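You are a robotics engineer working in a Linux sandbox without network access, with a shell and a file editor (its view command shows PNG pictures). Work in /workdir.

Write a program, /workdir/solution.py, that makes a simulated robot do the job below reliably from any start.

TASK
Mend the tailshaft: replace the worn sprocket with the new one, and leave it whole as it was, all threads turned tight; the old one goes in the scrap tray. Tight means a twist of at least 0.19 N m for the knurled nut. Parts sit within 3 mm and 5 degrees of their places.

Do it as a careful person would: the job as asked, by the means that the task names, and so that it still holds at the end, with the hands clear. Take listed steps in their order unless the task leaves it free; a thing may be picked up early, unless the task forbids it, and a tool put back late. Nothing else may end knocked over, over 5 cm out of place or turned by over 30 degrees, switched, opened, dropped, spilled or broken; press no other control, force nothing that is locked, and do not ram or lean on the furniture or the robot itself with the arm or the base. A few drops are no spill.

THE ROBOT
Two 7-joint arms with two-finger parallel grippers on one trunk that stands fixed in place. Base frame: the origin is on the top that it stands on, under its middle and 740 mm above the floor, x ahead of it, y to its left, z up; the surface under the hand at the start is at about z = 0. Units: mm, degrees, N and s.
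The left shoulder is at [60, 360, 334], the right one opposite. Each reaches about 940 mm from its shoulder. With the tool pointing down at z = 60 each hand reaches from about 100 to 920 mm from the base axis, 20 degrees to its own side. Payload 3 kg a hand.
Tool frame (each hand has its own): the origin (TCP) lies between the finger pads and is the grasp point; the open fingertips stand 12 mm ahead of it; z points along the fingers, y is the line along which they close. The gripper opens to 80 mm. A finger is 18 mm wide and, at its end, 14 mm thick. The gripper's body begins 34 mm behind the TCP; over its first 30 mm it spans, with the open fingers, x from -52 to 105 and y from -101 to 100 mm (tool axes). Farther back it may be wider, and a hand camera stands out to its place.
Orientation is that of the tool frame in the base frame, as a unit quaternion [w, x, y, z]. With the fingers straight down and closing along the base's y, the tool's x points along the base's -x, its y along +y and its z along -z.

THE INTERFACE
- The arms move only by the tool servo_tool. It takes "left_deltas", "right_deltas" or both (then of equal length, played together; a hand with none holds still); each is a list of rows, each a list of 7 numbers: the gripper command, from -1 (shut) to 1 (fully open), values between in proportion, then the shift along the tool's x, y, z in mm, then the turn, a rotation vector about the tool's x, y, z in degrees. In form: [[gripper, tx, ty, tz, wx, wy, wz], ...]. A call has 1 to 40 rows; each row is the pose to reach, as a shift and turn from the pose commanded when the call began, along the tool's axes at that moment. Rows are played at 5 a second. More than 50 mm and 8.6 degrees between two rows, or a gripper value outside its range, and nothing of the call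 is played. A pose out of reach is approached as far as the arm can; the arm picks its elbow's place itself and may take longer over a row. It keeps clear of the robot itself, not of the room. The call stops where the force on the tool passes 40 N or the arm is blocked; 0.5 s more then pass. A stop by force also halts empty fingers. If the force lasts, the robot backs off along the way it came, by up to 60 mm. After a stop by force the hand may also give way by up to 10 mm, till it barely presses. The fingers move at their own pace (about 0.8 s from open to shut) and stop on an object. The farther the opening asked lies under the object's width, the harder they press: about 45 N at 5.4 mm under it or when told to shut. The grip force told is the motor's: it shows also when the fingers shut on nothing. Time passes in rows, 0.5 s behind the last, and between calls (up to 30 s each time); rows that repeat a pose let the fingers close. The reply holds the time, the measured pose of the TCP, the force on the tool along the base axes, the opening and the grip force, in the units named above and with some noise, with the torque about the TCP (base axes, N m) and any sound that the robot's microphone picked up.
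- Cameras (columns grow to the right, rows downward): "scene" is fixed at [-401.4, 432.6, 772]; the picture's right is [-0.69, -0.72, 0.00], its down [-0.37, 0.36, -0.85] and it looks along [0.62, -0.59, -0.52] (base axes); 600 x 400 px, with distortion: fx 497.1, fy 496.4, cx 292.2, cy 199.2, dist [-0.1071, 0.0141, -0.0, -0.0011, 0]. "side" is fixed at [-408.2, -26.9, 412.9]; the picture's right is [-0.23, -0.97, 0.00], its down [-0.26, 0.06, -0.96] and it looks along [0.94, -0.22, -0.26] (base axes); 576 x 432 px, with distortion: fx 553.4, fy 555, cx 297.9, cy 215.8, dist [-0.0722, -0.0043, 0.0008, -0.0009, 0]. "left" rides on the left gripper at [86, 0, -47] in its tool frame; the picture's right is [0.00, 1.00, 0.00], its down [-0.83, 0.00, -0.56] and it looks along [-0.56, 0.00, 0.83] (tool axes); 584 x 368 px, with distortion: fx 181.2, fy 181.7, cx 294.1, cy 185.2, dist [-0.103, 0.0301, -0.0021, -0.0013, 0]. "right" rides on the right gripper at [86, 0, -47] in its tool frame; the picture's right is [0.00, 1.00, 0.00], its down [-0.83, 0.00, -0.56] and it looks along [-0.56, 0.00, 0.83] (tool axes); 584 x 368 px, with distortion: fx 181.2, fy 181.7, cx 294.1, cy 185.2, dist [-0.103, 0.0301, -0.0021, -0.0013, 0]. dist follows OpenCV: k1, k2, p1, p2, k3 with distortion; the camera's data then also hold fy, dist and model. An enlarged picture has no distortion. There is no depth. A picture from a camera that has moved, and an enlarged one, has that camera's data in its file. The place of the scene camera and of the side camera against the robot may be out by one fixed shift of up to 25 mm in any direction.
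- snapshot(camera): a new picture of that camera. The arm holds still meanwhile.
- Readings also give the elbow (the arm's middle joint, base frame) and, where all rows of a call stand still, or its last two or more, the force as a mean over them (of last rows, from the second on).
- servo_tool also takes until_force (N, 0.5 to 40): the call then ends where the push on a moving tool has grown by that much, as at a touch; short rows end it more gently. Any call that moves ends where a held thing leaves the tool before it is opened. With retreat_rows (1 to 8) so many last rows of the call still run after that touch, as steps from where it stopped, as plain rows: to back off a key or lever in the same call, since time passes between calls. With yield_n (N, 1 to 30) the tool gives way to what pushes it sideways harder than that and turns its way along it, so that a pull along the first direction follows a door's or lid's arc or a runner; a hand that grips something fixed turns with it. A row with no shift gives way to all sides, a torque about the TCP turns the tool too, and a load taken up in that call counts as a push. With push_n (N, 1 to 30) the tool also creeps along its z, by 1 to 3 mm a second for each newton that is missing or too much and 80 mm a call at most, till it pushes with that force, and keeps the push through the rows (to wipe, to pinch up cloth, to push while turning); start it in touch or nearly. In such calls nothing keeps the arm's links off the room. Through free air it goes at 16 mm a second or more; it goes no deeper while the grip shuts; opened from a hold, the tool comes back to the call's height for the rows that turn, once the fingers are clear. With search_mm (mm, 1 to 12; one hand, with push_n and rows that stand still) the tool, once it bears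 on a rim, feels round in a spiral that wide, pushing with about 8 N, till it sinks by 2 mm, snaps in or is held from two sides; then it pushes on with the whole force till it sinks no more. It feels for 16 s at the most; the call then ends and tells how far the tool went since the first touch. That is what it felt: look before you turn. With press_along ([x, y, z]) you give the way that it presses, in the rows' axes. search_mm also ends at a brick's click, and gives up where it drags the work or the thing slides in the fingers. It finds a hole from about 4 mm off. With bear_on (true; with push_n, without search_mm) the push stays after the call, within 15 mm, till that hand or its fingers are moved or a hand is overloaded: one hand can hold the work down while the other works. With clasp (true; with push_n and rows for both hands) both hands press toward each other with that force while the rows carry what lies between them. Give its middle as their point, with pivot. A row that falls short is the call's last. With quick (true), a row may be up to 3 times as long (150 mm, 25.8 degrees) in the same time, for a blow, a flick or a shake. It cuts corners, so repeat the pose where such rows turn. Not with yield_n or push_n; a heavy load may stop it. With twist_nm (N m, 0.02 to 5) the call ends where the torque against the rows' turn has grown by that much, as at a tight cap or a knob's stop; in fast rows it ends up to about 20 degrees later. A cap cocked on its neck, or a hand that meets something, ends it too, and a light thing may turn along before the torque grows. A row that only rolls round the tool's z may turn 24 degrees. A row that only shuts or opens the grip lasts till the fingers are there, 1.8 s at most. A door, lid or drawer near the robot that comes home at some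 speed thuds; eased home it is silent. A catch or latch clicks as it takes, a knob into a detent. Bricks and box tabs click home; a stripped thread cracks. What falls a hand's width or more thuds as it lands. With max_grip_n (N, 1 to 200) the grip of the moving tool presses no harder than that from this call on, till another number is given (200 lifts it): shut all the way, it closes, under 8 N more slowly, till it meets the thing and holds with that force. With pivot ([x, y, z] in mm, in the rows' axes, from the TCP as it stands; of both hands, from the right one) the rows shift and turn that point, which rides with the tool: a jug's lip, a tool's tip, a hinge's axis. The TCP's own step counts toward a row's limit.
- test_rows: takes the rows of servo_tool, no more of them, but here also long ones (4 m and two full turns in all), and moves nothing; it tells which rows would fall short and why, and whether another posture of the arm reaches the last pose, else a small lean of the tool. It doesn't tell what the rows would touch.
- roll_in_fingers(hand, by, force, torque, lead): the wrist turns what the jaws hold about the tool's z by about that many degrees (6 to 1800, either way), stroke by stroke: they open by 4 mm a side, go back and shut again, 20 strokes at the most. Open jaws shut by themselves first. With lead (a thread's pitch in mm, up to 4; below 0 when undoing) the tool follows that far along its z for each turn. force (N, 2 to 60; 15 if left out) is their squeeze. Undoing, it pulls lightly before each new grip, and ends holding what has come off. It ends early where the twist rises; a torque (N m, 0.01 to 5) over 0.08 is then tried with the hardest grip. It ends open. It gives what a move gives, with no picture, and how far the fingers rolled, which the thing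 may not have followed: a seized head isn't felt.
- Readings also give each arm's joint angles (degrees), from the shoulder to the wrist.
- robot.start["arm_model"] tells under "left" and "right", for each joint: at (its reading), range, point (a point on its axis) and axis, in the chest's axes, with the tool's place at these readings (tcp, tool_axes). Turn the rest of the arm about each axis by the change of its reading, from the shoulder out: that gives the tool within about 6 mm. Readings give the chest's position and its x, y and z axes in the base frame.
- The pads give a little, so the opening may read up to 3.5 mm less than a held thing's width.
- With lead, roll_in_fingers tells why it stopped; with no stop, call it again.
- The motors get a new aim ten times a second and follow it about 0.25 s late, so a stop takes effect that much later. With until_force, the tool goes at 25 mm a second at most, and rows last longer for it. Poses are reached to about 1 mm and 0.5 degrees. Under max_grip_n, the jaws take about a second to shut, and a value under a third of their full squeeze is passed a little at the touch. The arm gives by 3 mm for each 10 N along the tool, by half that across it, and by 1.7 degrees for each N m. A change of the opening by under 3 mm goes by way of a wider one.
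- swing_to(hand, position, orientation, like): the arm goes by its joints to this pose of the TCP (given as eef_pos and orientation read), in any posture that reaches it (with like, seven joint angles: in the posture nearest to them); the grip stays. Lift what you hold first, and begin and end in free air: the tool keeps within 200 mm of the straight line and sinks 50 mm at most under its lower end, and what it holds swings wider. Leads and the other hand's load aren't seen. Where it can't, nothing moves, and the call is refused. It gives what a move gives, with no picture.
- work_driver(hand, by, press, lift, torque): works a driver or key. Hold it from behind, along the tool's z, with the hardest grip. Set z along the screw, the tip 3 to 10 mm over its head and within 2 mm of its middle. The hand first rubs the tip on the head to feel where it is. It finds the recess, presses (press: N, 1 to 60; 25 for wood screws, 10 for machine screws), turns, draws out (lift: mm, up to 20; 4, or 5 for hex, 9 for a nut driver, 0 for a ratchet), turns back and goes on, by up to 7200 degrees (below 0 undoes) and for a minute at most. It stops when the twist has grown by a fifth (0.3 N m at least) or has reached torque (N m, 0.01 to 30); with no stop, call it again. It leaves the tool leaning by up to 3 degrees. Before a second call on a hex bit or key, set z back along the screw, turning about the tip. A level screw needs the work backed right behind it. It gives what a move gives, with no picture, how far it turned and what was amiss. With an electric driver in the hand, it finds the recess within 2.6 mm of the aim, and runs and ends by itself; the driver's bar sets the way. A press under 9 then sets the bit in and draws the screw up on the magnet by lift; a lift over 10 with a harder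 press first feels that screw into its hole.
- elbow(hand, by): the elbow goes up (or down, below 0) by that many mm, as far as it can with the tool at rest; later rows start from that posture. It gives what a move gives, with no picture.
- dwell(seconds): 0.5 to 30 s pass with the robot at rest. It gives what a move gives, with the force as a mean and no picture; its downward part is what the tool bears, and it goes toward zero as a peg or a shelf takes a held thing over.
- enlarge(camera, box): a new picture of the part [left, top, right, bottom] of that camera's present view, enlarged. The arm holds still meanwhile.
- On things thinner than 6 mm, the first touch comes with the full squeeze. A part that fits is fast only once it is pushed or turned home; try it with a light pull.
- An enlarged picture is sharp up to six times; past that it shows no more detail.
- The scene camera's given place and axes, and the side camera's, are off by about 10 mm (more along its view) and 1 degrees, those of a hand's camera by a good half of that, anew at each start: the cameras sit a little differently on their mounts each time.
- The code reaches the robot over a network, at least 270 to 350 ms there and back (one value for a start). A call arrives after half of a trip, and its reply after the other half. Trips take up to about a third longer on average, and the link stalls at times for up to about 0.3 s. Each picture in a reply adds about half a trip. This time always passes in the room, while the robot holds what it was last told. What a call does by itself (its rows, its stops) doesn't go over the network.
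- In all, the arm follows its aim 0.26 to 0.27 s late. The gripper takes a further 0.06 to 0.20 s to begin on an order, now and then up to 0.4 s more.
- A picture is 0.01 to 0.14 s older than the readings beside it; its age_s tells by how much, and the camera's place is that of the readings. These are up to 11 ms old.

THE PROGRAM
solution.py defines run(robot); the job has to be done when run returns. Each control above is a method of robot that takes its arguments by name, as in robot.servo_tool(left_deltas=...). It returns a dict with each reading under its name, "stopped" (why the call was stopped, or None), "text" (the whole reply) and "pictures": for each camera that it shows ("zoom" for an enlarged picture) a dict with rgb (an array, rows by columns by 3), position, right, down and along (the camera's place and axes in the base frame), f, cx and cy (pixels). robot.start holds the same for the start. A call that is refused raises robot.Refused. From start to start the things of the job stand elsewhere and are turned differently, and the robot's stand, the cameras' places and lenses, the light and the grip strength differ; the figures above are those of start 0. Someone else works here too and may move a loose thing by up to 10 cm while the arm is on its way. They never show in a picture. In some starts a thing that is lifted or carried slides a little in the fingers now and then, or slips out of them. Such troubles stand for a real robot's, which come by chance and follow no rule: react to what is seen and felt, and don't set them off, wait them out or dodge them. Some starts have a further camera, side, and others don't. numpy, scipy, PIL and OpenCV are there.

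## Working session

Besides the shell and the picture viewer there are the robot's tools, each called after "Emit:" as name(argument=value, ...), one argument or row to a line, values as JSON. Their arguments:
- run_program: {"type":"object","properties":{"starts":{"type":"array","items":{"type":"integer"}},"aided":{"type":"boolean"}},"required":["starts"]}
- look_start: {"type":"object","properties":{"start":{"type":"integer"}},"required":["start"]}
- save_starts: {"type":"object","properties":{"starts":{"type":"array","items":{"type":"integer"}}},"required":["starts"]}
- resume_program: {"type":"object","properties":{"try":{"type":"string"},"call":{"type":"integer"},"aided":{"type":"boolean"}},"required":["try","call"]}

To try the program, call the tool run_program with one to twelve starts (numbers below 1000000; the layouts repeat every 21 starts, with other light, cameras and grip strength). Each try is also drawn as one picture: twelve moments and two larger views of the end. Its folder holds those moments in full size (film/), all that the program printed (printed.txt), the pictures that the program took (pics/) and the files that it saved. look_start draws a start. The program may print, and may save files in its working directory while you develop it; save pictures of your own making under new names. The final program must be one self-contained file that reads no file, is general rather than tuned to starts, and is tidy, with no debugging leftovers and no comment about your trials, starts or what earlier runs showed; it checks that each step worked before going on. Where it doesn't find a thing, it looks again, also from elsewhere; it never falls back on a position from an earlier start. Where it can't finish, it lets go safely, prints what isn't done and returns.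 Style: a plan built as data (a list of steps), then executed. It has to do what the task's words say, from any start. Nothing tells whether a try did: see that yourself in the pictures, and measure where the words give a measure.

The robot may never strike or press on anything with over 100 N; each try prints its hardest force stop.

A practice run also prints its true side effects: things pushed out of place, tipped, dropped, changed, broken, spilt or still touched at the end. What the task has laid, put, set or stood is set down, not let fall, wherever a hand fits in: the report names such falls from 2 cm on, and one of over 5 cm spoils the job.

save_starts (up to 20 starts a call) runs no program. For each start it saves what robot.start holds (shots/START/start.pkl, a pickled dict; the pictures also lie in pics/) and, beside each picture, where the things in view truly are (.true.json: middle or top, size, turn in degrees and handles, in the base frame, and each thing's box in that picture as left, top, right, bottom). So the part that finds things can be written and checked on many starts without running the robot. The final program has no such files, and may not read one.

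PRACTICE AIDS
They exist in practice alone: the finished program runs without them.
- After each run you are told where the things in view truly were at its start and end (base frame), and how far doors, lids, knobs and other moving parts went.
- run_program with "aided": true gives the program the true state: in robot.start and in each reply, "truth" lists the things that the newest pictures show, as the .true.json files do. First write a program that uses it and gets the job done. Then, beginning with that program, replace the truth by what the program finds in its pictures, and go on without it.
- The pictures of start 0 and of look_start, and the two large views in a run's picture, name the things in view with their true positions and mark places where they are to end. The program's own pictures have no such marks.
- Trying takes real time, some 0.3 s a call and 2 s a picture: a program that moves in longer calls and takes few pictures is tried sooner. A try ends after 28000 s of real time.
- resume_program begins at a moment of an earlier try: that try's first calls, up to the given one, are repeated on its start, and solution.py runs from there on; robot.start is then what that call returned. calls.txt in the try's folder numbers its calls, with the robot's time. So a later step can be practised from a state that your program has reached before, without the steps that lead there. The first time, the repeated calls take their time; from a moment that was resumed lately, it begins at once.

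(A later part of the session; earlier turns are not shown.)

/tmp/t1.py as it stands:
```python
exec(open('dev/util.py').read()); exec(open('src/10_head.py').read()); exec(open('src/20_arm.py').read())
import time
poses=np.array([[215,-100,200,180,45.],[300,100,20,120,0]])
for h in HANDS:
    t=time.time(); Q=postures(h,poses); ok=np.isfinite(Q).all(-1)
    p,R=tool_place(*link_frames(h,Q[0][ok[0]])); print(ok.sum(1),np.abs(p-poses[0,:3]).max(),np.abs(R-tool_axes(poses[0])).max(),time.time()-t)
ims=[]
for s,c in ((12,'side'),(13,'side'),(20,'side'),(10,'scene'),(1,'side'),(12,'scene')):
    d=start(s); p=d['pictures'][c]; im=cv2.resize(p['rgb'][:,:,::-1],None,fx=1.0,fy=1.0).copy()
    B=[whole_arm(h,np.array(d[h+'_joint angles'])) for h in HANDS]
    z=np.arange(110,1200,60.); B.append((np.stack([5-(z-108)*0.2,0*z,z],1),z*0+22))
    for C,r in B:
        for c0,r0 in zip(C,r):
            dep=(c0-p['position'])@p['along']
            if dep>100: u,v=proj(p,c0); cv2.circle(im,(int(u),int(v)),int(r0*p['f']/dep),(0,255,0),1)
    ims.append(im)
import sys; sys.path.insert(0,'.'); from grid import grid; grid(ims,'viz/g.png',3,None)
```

View /workdir/viz/a.png

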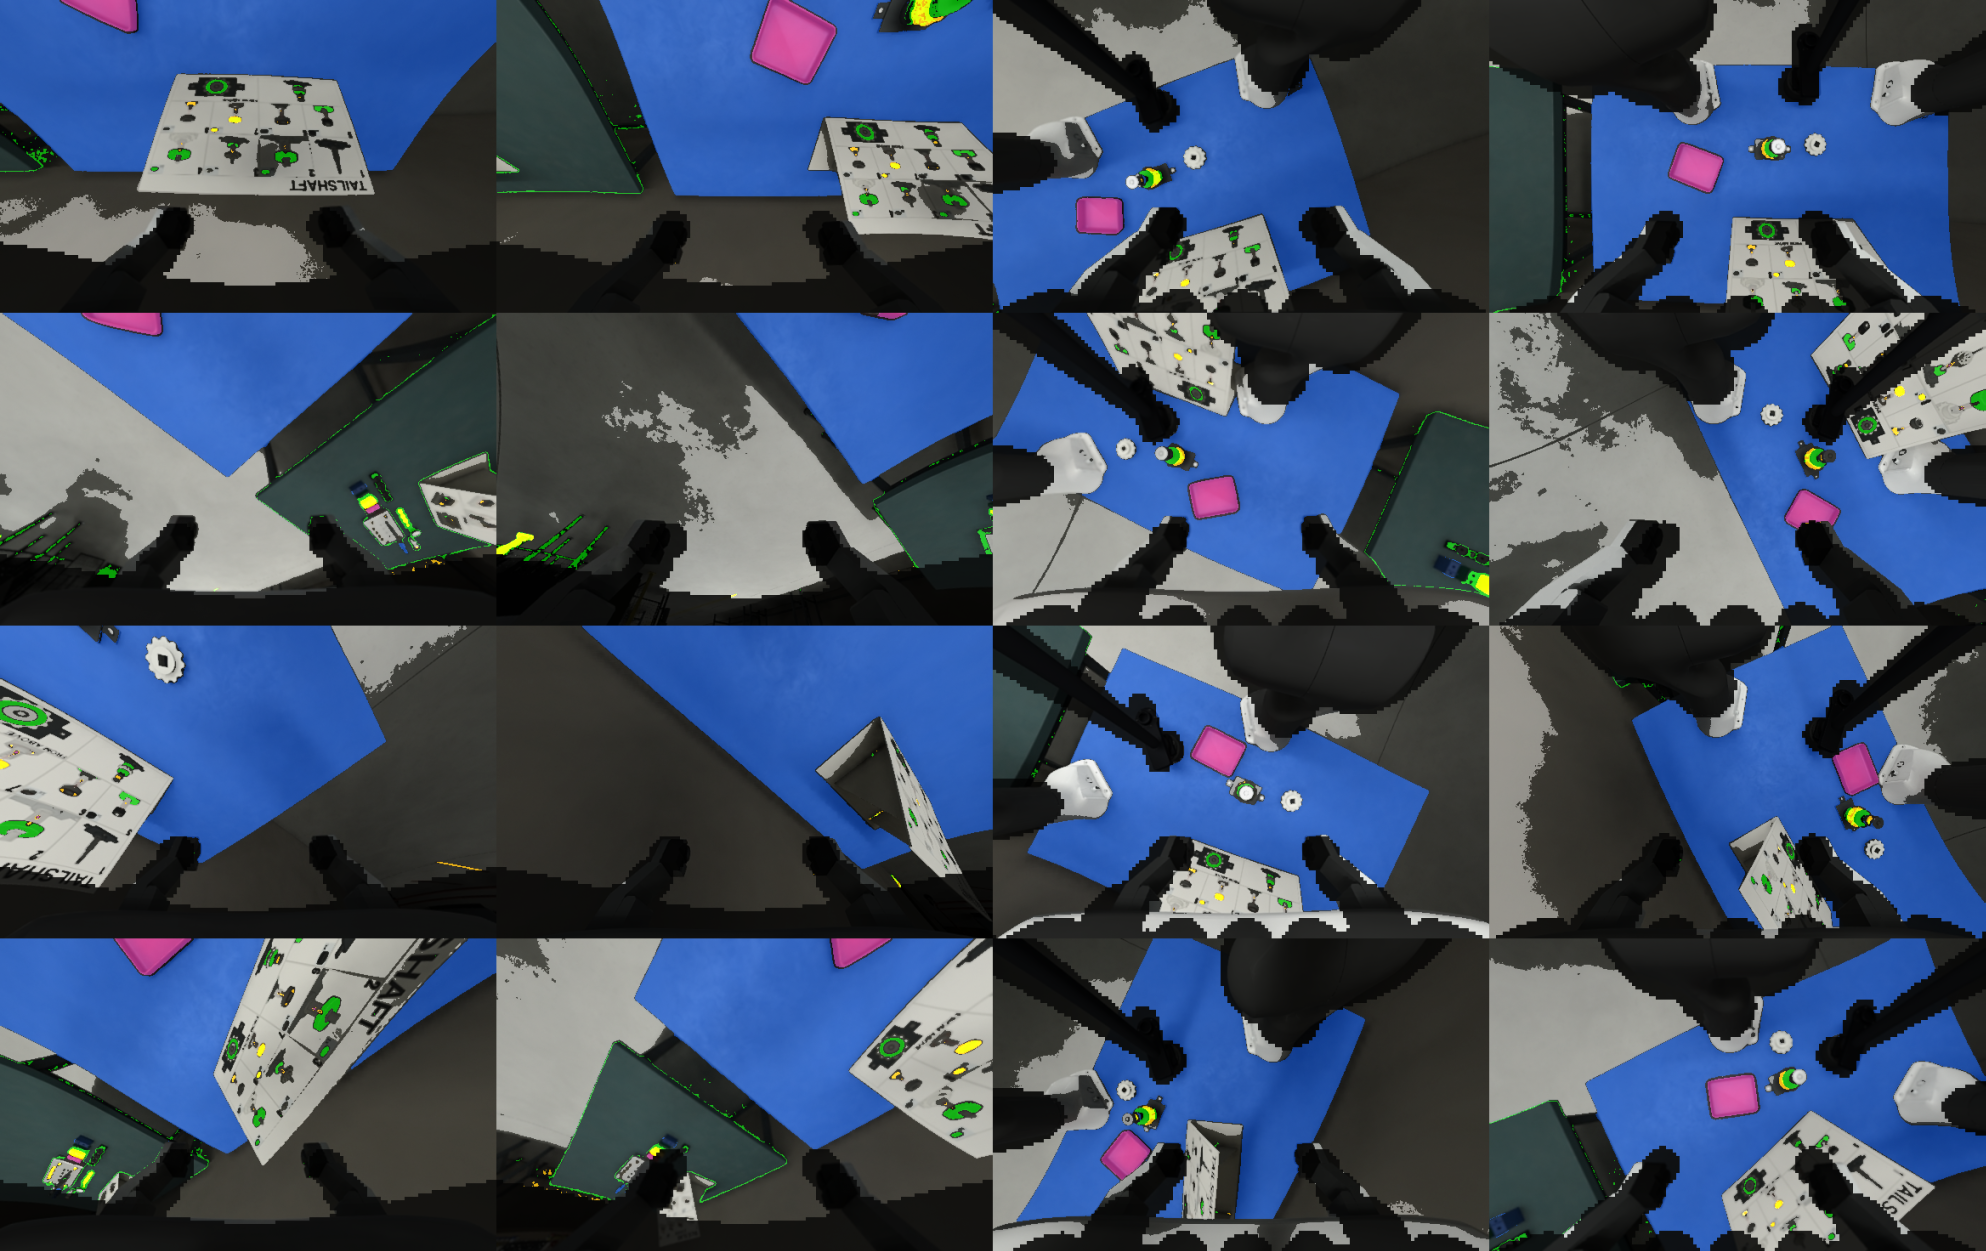

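```bash
cd /workdir; sed -i '1s/.*/exec(open("\/workdir\/dev\/sv.py").read().rsplit("if __name__",1)[0])/' dev/sv2.py; python3 dev/sv2.py
```

```text
0 leaflet [([506.0, 13.0, 299.0], np.float64(0.78)), ([599.0, 88.0, 23.0], np.float64(0.56))] err (array([-3.,  1.]), np.float64(1.0)) 0.1
   tray [-0.5  7.5] -1.0 [np.float64(0.81), np.float64(0.57), np.float64(0.55), np.float64(0.54)] tailshaft [([-6, 16], 0.77), ([-22, 43], 0.45)] new sprocket [([0, 7], 1.26), ([-9, 8], 1.22)] 
1 leaflet [([644.0, 250.0, 202.0], np.float64(0.52)), ([626.0, 134.0, 106.0], np.float64(0.51))] err (array([-119.,  130.]), np.float64(-85.3)) 0.1
   tray [  7.8 -10.5] 0.3 [np.float64(0.8), np.float64(0.71), np.float64(0.7), np.float64(0.51)] tailshaft [([7, -9], 1.08), ([8, -14], 0.87)] new sprocket [([6, -15], 1.41), ([2, -8], 1.21)] 
2 leaflet [([450.0, -821.0, 299.0], np.float64(0.62)), ([605.0, 40.0, 61.0], np.float64(0.58))] err (array([ 343., -727.]), np.float64(-36.2)) 0.2
   tray [-1.5  1. ] -2.1 [np.float64(0.76), np.float64(0.7), np.float64(0.55), np.float64(0.51)] tailshaft [([-3, 3], 1.18), ([800, -742], 0.75)] new sprocket [([-8, 7], 1.4), ([-11, 2], 1.29)] 
3 leaflet [([503.0, -98.0, 320.0], np.float64(0.78)), ([503.0, -98.0, 320.0], np.float64(0.78))] err (array([-7.,  6.]), np.float64(1.5)) 0.1
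   tray [4.5 8.5] -1.9 [np.float64(0.88), np.float64(0.7), np.float64(0.64), np.float64(0.57)] tailshaft [([2, 6], 1.13), ([7, -27], 0.5)] new sprocket [([1, 2], 1.4), ([-73, 468], 0.97)] 
5 leaflet [([545.0, -11.0, 269.0], np.float64(0.68)), ([620.0, -101.0, 164.0], np.float64(0.57))] err (array([-4., -3.]), np.float64(0.9)) 0.1
   tray [-2.5 10.2] 0.1 [np.float64(0.88), np.float64(0.7), np.float64(0.65), np.float64(0.59)] tailshaft [([-1, 8], 1.08), ([5, 30], 0.7)] new sprocket [([-7, 14], 1.37), ([2, 18], 1.12)] 
7 leaflet [([605.0, 55.0, 282.0], np.float64(0.76)), ([605.0, 55.0, 282.0], np.float64(0.76))] err (array([-2.,  0.]), np.float64(0.8)) 0.1
   tray [-2.5  5.5] 0.4 [np.float64(0.91), np.float64(0.69), np.float64(0.68), np.float64(0.61)] tailshaft [([-2, -1], 1.04), ([1, -30], 0.55)] new sprocket [([-6, 4], 1.4), ([-5, -3], 1.33)] 
8 leaflet [([545.0, -101.0, 263.0], np.float64(0.81)), ([662.0, -134.0, 183.0], np.float64(0.68))] err (array([ 1., -1.]), np.float64(0.1)) 0.1
   tray [1.5 7. ] -0.5 [np.float64(0.89), np.float64(0.73), np.float64(0.61), np.float64(0.59)] tailshaft [([1, 4], 1.21), ([2, 10], 0.98)] new sprocket [([0, 1], 1.38), ([-60, -506], 0.83)] 
9 leaflet [([-161.0, 134.0, 180.0], np.float64(0.62)), ([-193.0, 256.0, 325.0], np.float64(0.61))] err None 0.2
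   tray [2. 6.] -0.1 [np.float64(0.78), np.float64(0.59), np.float64(0.57), np.float64(0.55)] tailshaft [([726, 778], 1.25), ([749, 790], 1.12)] new sprocket [([6, 3], 1.4), ([-50, 719], 1.05)] 
11 leaflet [([524.0, 55.0, 229.0], np.float64(0.8)), ([567.0, 98.0, 226.0], np.float64(0.59))] err None 0.1
   tray [ 6.5 -2. ] 0.5 [np.float64(0.85), np.float64(0.69), np.float64(0.61), np.float64(0.58)] tailshaft [([0, -10], 0.96), ([0, -28], 0.72)] new sprocket [([4, 1], 1.35), ([-95, -152], 0.87)] 
13 leaflet [([-160.0, 160.0, 161.0], np.float64(0.62)), ([-290.0, 48.0, 13.0], np.float64(0.59))] err None 0.2
   tray [1.  3.5] 1.0 [np.float64(0.88), np.float64(0.78), np.float64(0.63), np.float64(0.6)] tailshaft [([2, 2], 1.29), ([730, 775], 0.9)] new sprocket [([8, 0], 1.4), ([-330, 115], 0.94)] 
15 leaflet [([473.0, -20.0, 333.0], np.float64(0.77)), ([706.0, -74.0, 152.0], np.float64(0.47))] err (array([-5.,  4.]), np.float64(0.4)) 0.1
   tray [-5.5  7.5] 2.9 [np.float64(0.79), np.float64(0.64), np.float64(0.56), np.float64(0.51)] tailshaft [([-5, 20], 0.77), ([17, 37], 0.48)] new sprocket [([-9, 12], 1.4), ([-40, -86], 0.91)] 
18 leaflet [([590.0, -22.0, 262.0], np.float64(0.68)), ([684.0, -144.0, 354.0], np.float64(0.56))] err (array([0., 5.]), np.float64(1.2)) 0.1
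   tray [2.  1.5] 1.3 [np.float64(0.83), np.float64(0.6), np.float64(0.58), np.float64(0.54)] tailshaft [([-4, -5], 0.98), ([0, -32], 0.62)] new sprocket [([2, -5], 1.4), ([-2, -1], 1.37)] 
```

```bash
cd /workdir; wc -l src/*.py; cat build.sh mk.sh; cat dev/log.py
```

```text
   66 src/10_head.py
   66 src/15_parts.py
  149 src/20_arm.py
  201 src/30_room.py
  154 src/40_plan.py
   88 src/50_motion.py
  214 src/60_vision.py
  240 src/70_worker.py
  413 src/80_job.py
 1591 total
#!/bin/sh
cd /workdir && cat src/*.py > built.py && python3 -c "import ast;ast.parse(open('/workdir/built.py').read())" && wc -l built.py
#!/bin/sh
# usage: ./mk.sh [extra python appended]
cd /workdir && ./build.sh && (cat built.py dev/log.py; echo "$1") > solution.py


# ======== development logging (not part of the solution)
import pickle, time, traceback
np.set_printoptions(precision=1,suppress=True,linewidth=200)
LOG=open('log.txt','w'); PICS=[]; STATE=dict(t=0,truth=None,cpu=time.process_time())
def say(*a): print(f"{STATE['t']:6.1f}",*a,file=LOG,flush=True)
def f1(x): return '['+' '.join(f'{v:.1f}' for v in np.ravel(x))+']'
_call=Arms.call
def _logged_call(self,method,**k):
    cpu=time.process_time()-STATE['cpu']
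    try: r=_call(self,method,**k)
    except self.robot.Refused as e:
        say('  REFUSED',method,str(e)[:200]); raise
    finally: STATE['cpu']=time.process_time()
    STATE['t']=r.get('t',STATE['t']); STATE['n']=STATE.get('n',0)+1
    if r.get('truth'): STATE['truth']=r['truth']
    h=k.get('hand') or k.get('camera') or ('left' if 'left_deltas' in k else 'right' if 'right_deltas' in k else STATE.get('h','left')); STATE['h']=h
    opts={a:(b if not isinstance(b,list) else len(b)) for a,b in k.items() if a not in('hand','camera','position','orientation','like','press_along','box')}
    extra=''
    if method=='test_rows': extra=' '.join(l for l in r['text'].split('\n') if 'short' in l)[:150]
    elif method in('snapshot','enlarge'):
        p=r['pictures'].get('zoom') or r['pictures'][h]; PICS.append(dict(hand=h,pic=p,t=STATE['t'],truth=r.get('truth'),tool=self.place(h),width=self.width(h),joints={x:self.joints(x) for x in HANDS},matches=[])); extra=f'pic {len(PICS)-1}'
    else:
        extra=f"{f1(self.pose(h))} w {self.width(h):.1f} F {f1(r[h+'_wrist_force'])}"
        if method=='swing_to': extra+=f' q {self.joints(h).round().astype(int).tolist()}'
        if method=='roll_in_fingers': extra+=f" rolled {r.get('fingers rolled')} q7 {self.joints(h)[6]:.0f}"
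        odd=[l for l in r['text'].split('\n') if any(w in l for w in('sound','heard','out of reach','microphone'))]
        if odd: extra+=' !! '+' '.join(odd)[:160]
    say(f"  #{STATE['n']}",method,h[0],' '.join(f'{a.replace("left_","").replace("right_","")}={b}' for a,b in opts.items()),extra,('STOP '+r['stopped'][:170].replace('the force on the tool changed by as much as was asked; the commanded pose now lies on the row\'s line, as far along as the tool got','touch')) if r.get('stopped') else '',f'cpu {cpu:.1f}' if cpu>0.5 else '')
    return r
Arms.call=_logged_call
def true_of(name):
    name=NUT if name==SHAFT else name
    t=[x for x in (STATE['truth'] or []) if x['name']==name and 'centre' in x and not(name==DISC and abs(x['centre'][2]-32)<1 and x['centre'][2]>20)]
    return f"true {t[0]['centre']} yaw {t[0]['yaw']} tilt {t[0].get('tilt')}" if t else ''
_outline=outline_of
def outline_of(name):
    STATE['name']=name; return _outline(name)
_match=View.match
def _logged_match(self,outline,place,*a,**k):
    p,q=_match(self,outline,place,*a,**k); n=STATE['name']
    say('    match',n,'from',f1(place),'->',f1(p),f'q {q:.2f}',true_of(n))
    if PICS: PICS[-1]['matches'].append((n,place.copy(),p.copy(),q,a)); PICS[-1]['screens']=self.screens; PICS[-1]['campos']=self.position; PICS[-1]['camaxes']=self.axes
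    return p,q
View.match=_logged_match
_sightings=sightings
def sightings(views,name,*a):
    r=_sightings(views,name,*a); say('    sightings',name,len(views),'views',[f'{f1(p)} {s:.2f}' for p,s in r],true_of(name)); return r
_fit_mount=fit_mount
def fit_mount(*a):
    r=_fit_mount(*a); say('    mount',np.round(r[0],2).tolist(),np.round(r[1],2).tolist(),f'miss {r[2]:.2f}'); return r
def _wrap(cls,name,show):
    f=getattr(cls,name)
    def g(self,*a,**k):
        say(name,show(self,*a,**k))
        try: return f(self,*a,**k)
        except Trouble as e: say('TROUBLE in',name,':',e); raise
    setattr(cls,name,g); return g
_wrap(Mender,'pick',lambda s,h,st:f'{h.name} {h.hand} tilt {h.grasp.tilt} w {h.grasp.width} pose {f1(st.pose)} cost {st.cost:.0f}')
_wrap(Worker,'approach',lambda s,st:f'{st.hand} {f1(st.pose)} rise {st.rise:.0f} cost {st.cost:.0f}')
for _n in('set_down','search','confirm','slide_on','unscrew','start_nut','recover','feel_in','wriggle','calibrate'): _wrap(Mender,_n,lambda s,*a:str(a))
_run=run
def run(robot):
    global PLAN
    def step(text,action):
        def g(m,*a):
            STATE['m']=m; say('=====',text); return action(m,*a)
        return g
    PLAN=[(t,step(t,f),a) for t,f,a in (CUT(PLAN) if 'CUT' in globals() else PLAN)]
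    try: _run(robot)
    except Exception: say(traceback.format_exc()); print(traceback.format_exc()[-600:])
    finally:
        m=STATE.get('m'); say('end',m and {k:f1(v) for k,v in m.room.places.items()},m and m.room.leaflet)
        for p in PICS: p['pic']=dict(p['pic'],rgb=cv2.imencode('.jpg',p['pic']['rgb'],[1,97])[1]) if globals().get('JPG') else p['pic']
        pickle.dump(dict(pics=PICS,low=m and m.room.seen_low,mounts=m and m.mounts,places=m and m.room.places,leaflet=m and m.room.leaflet,start={h:robot.start['pictures'][h] for h in HANDS},start_joints={h:robot.start[h+'_joint angles'] for h in HANDS}),open('log.pkl','wb'))
```

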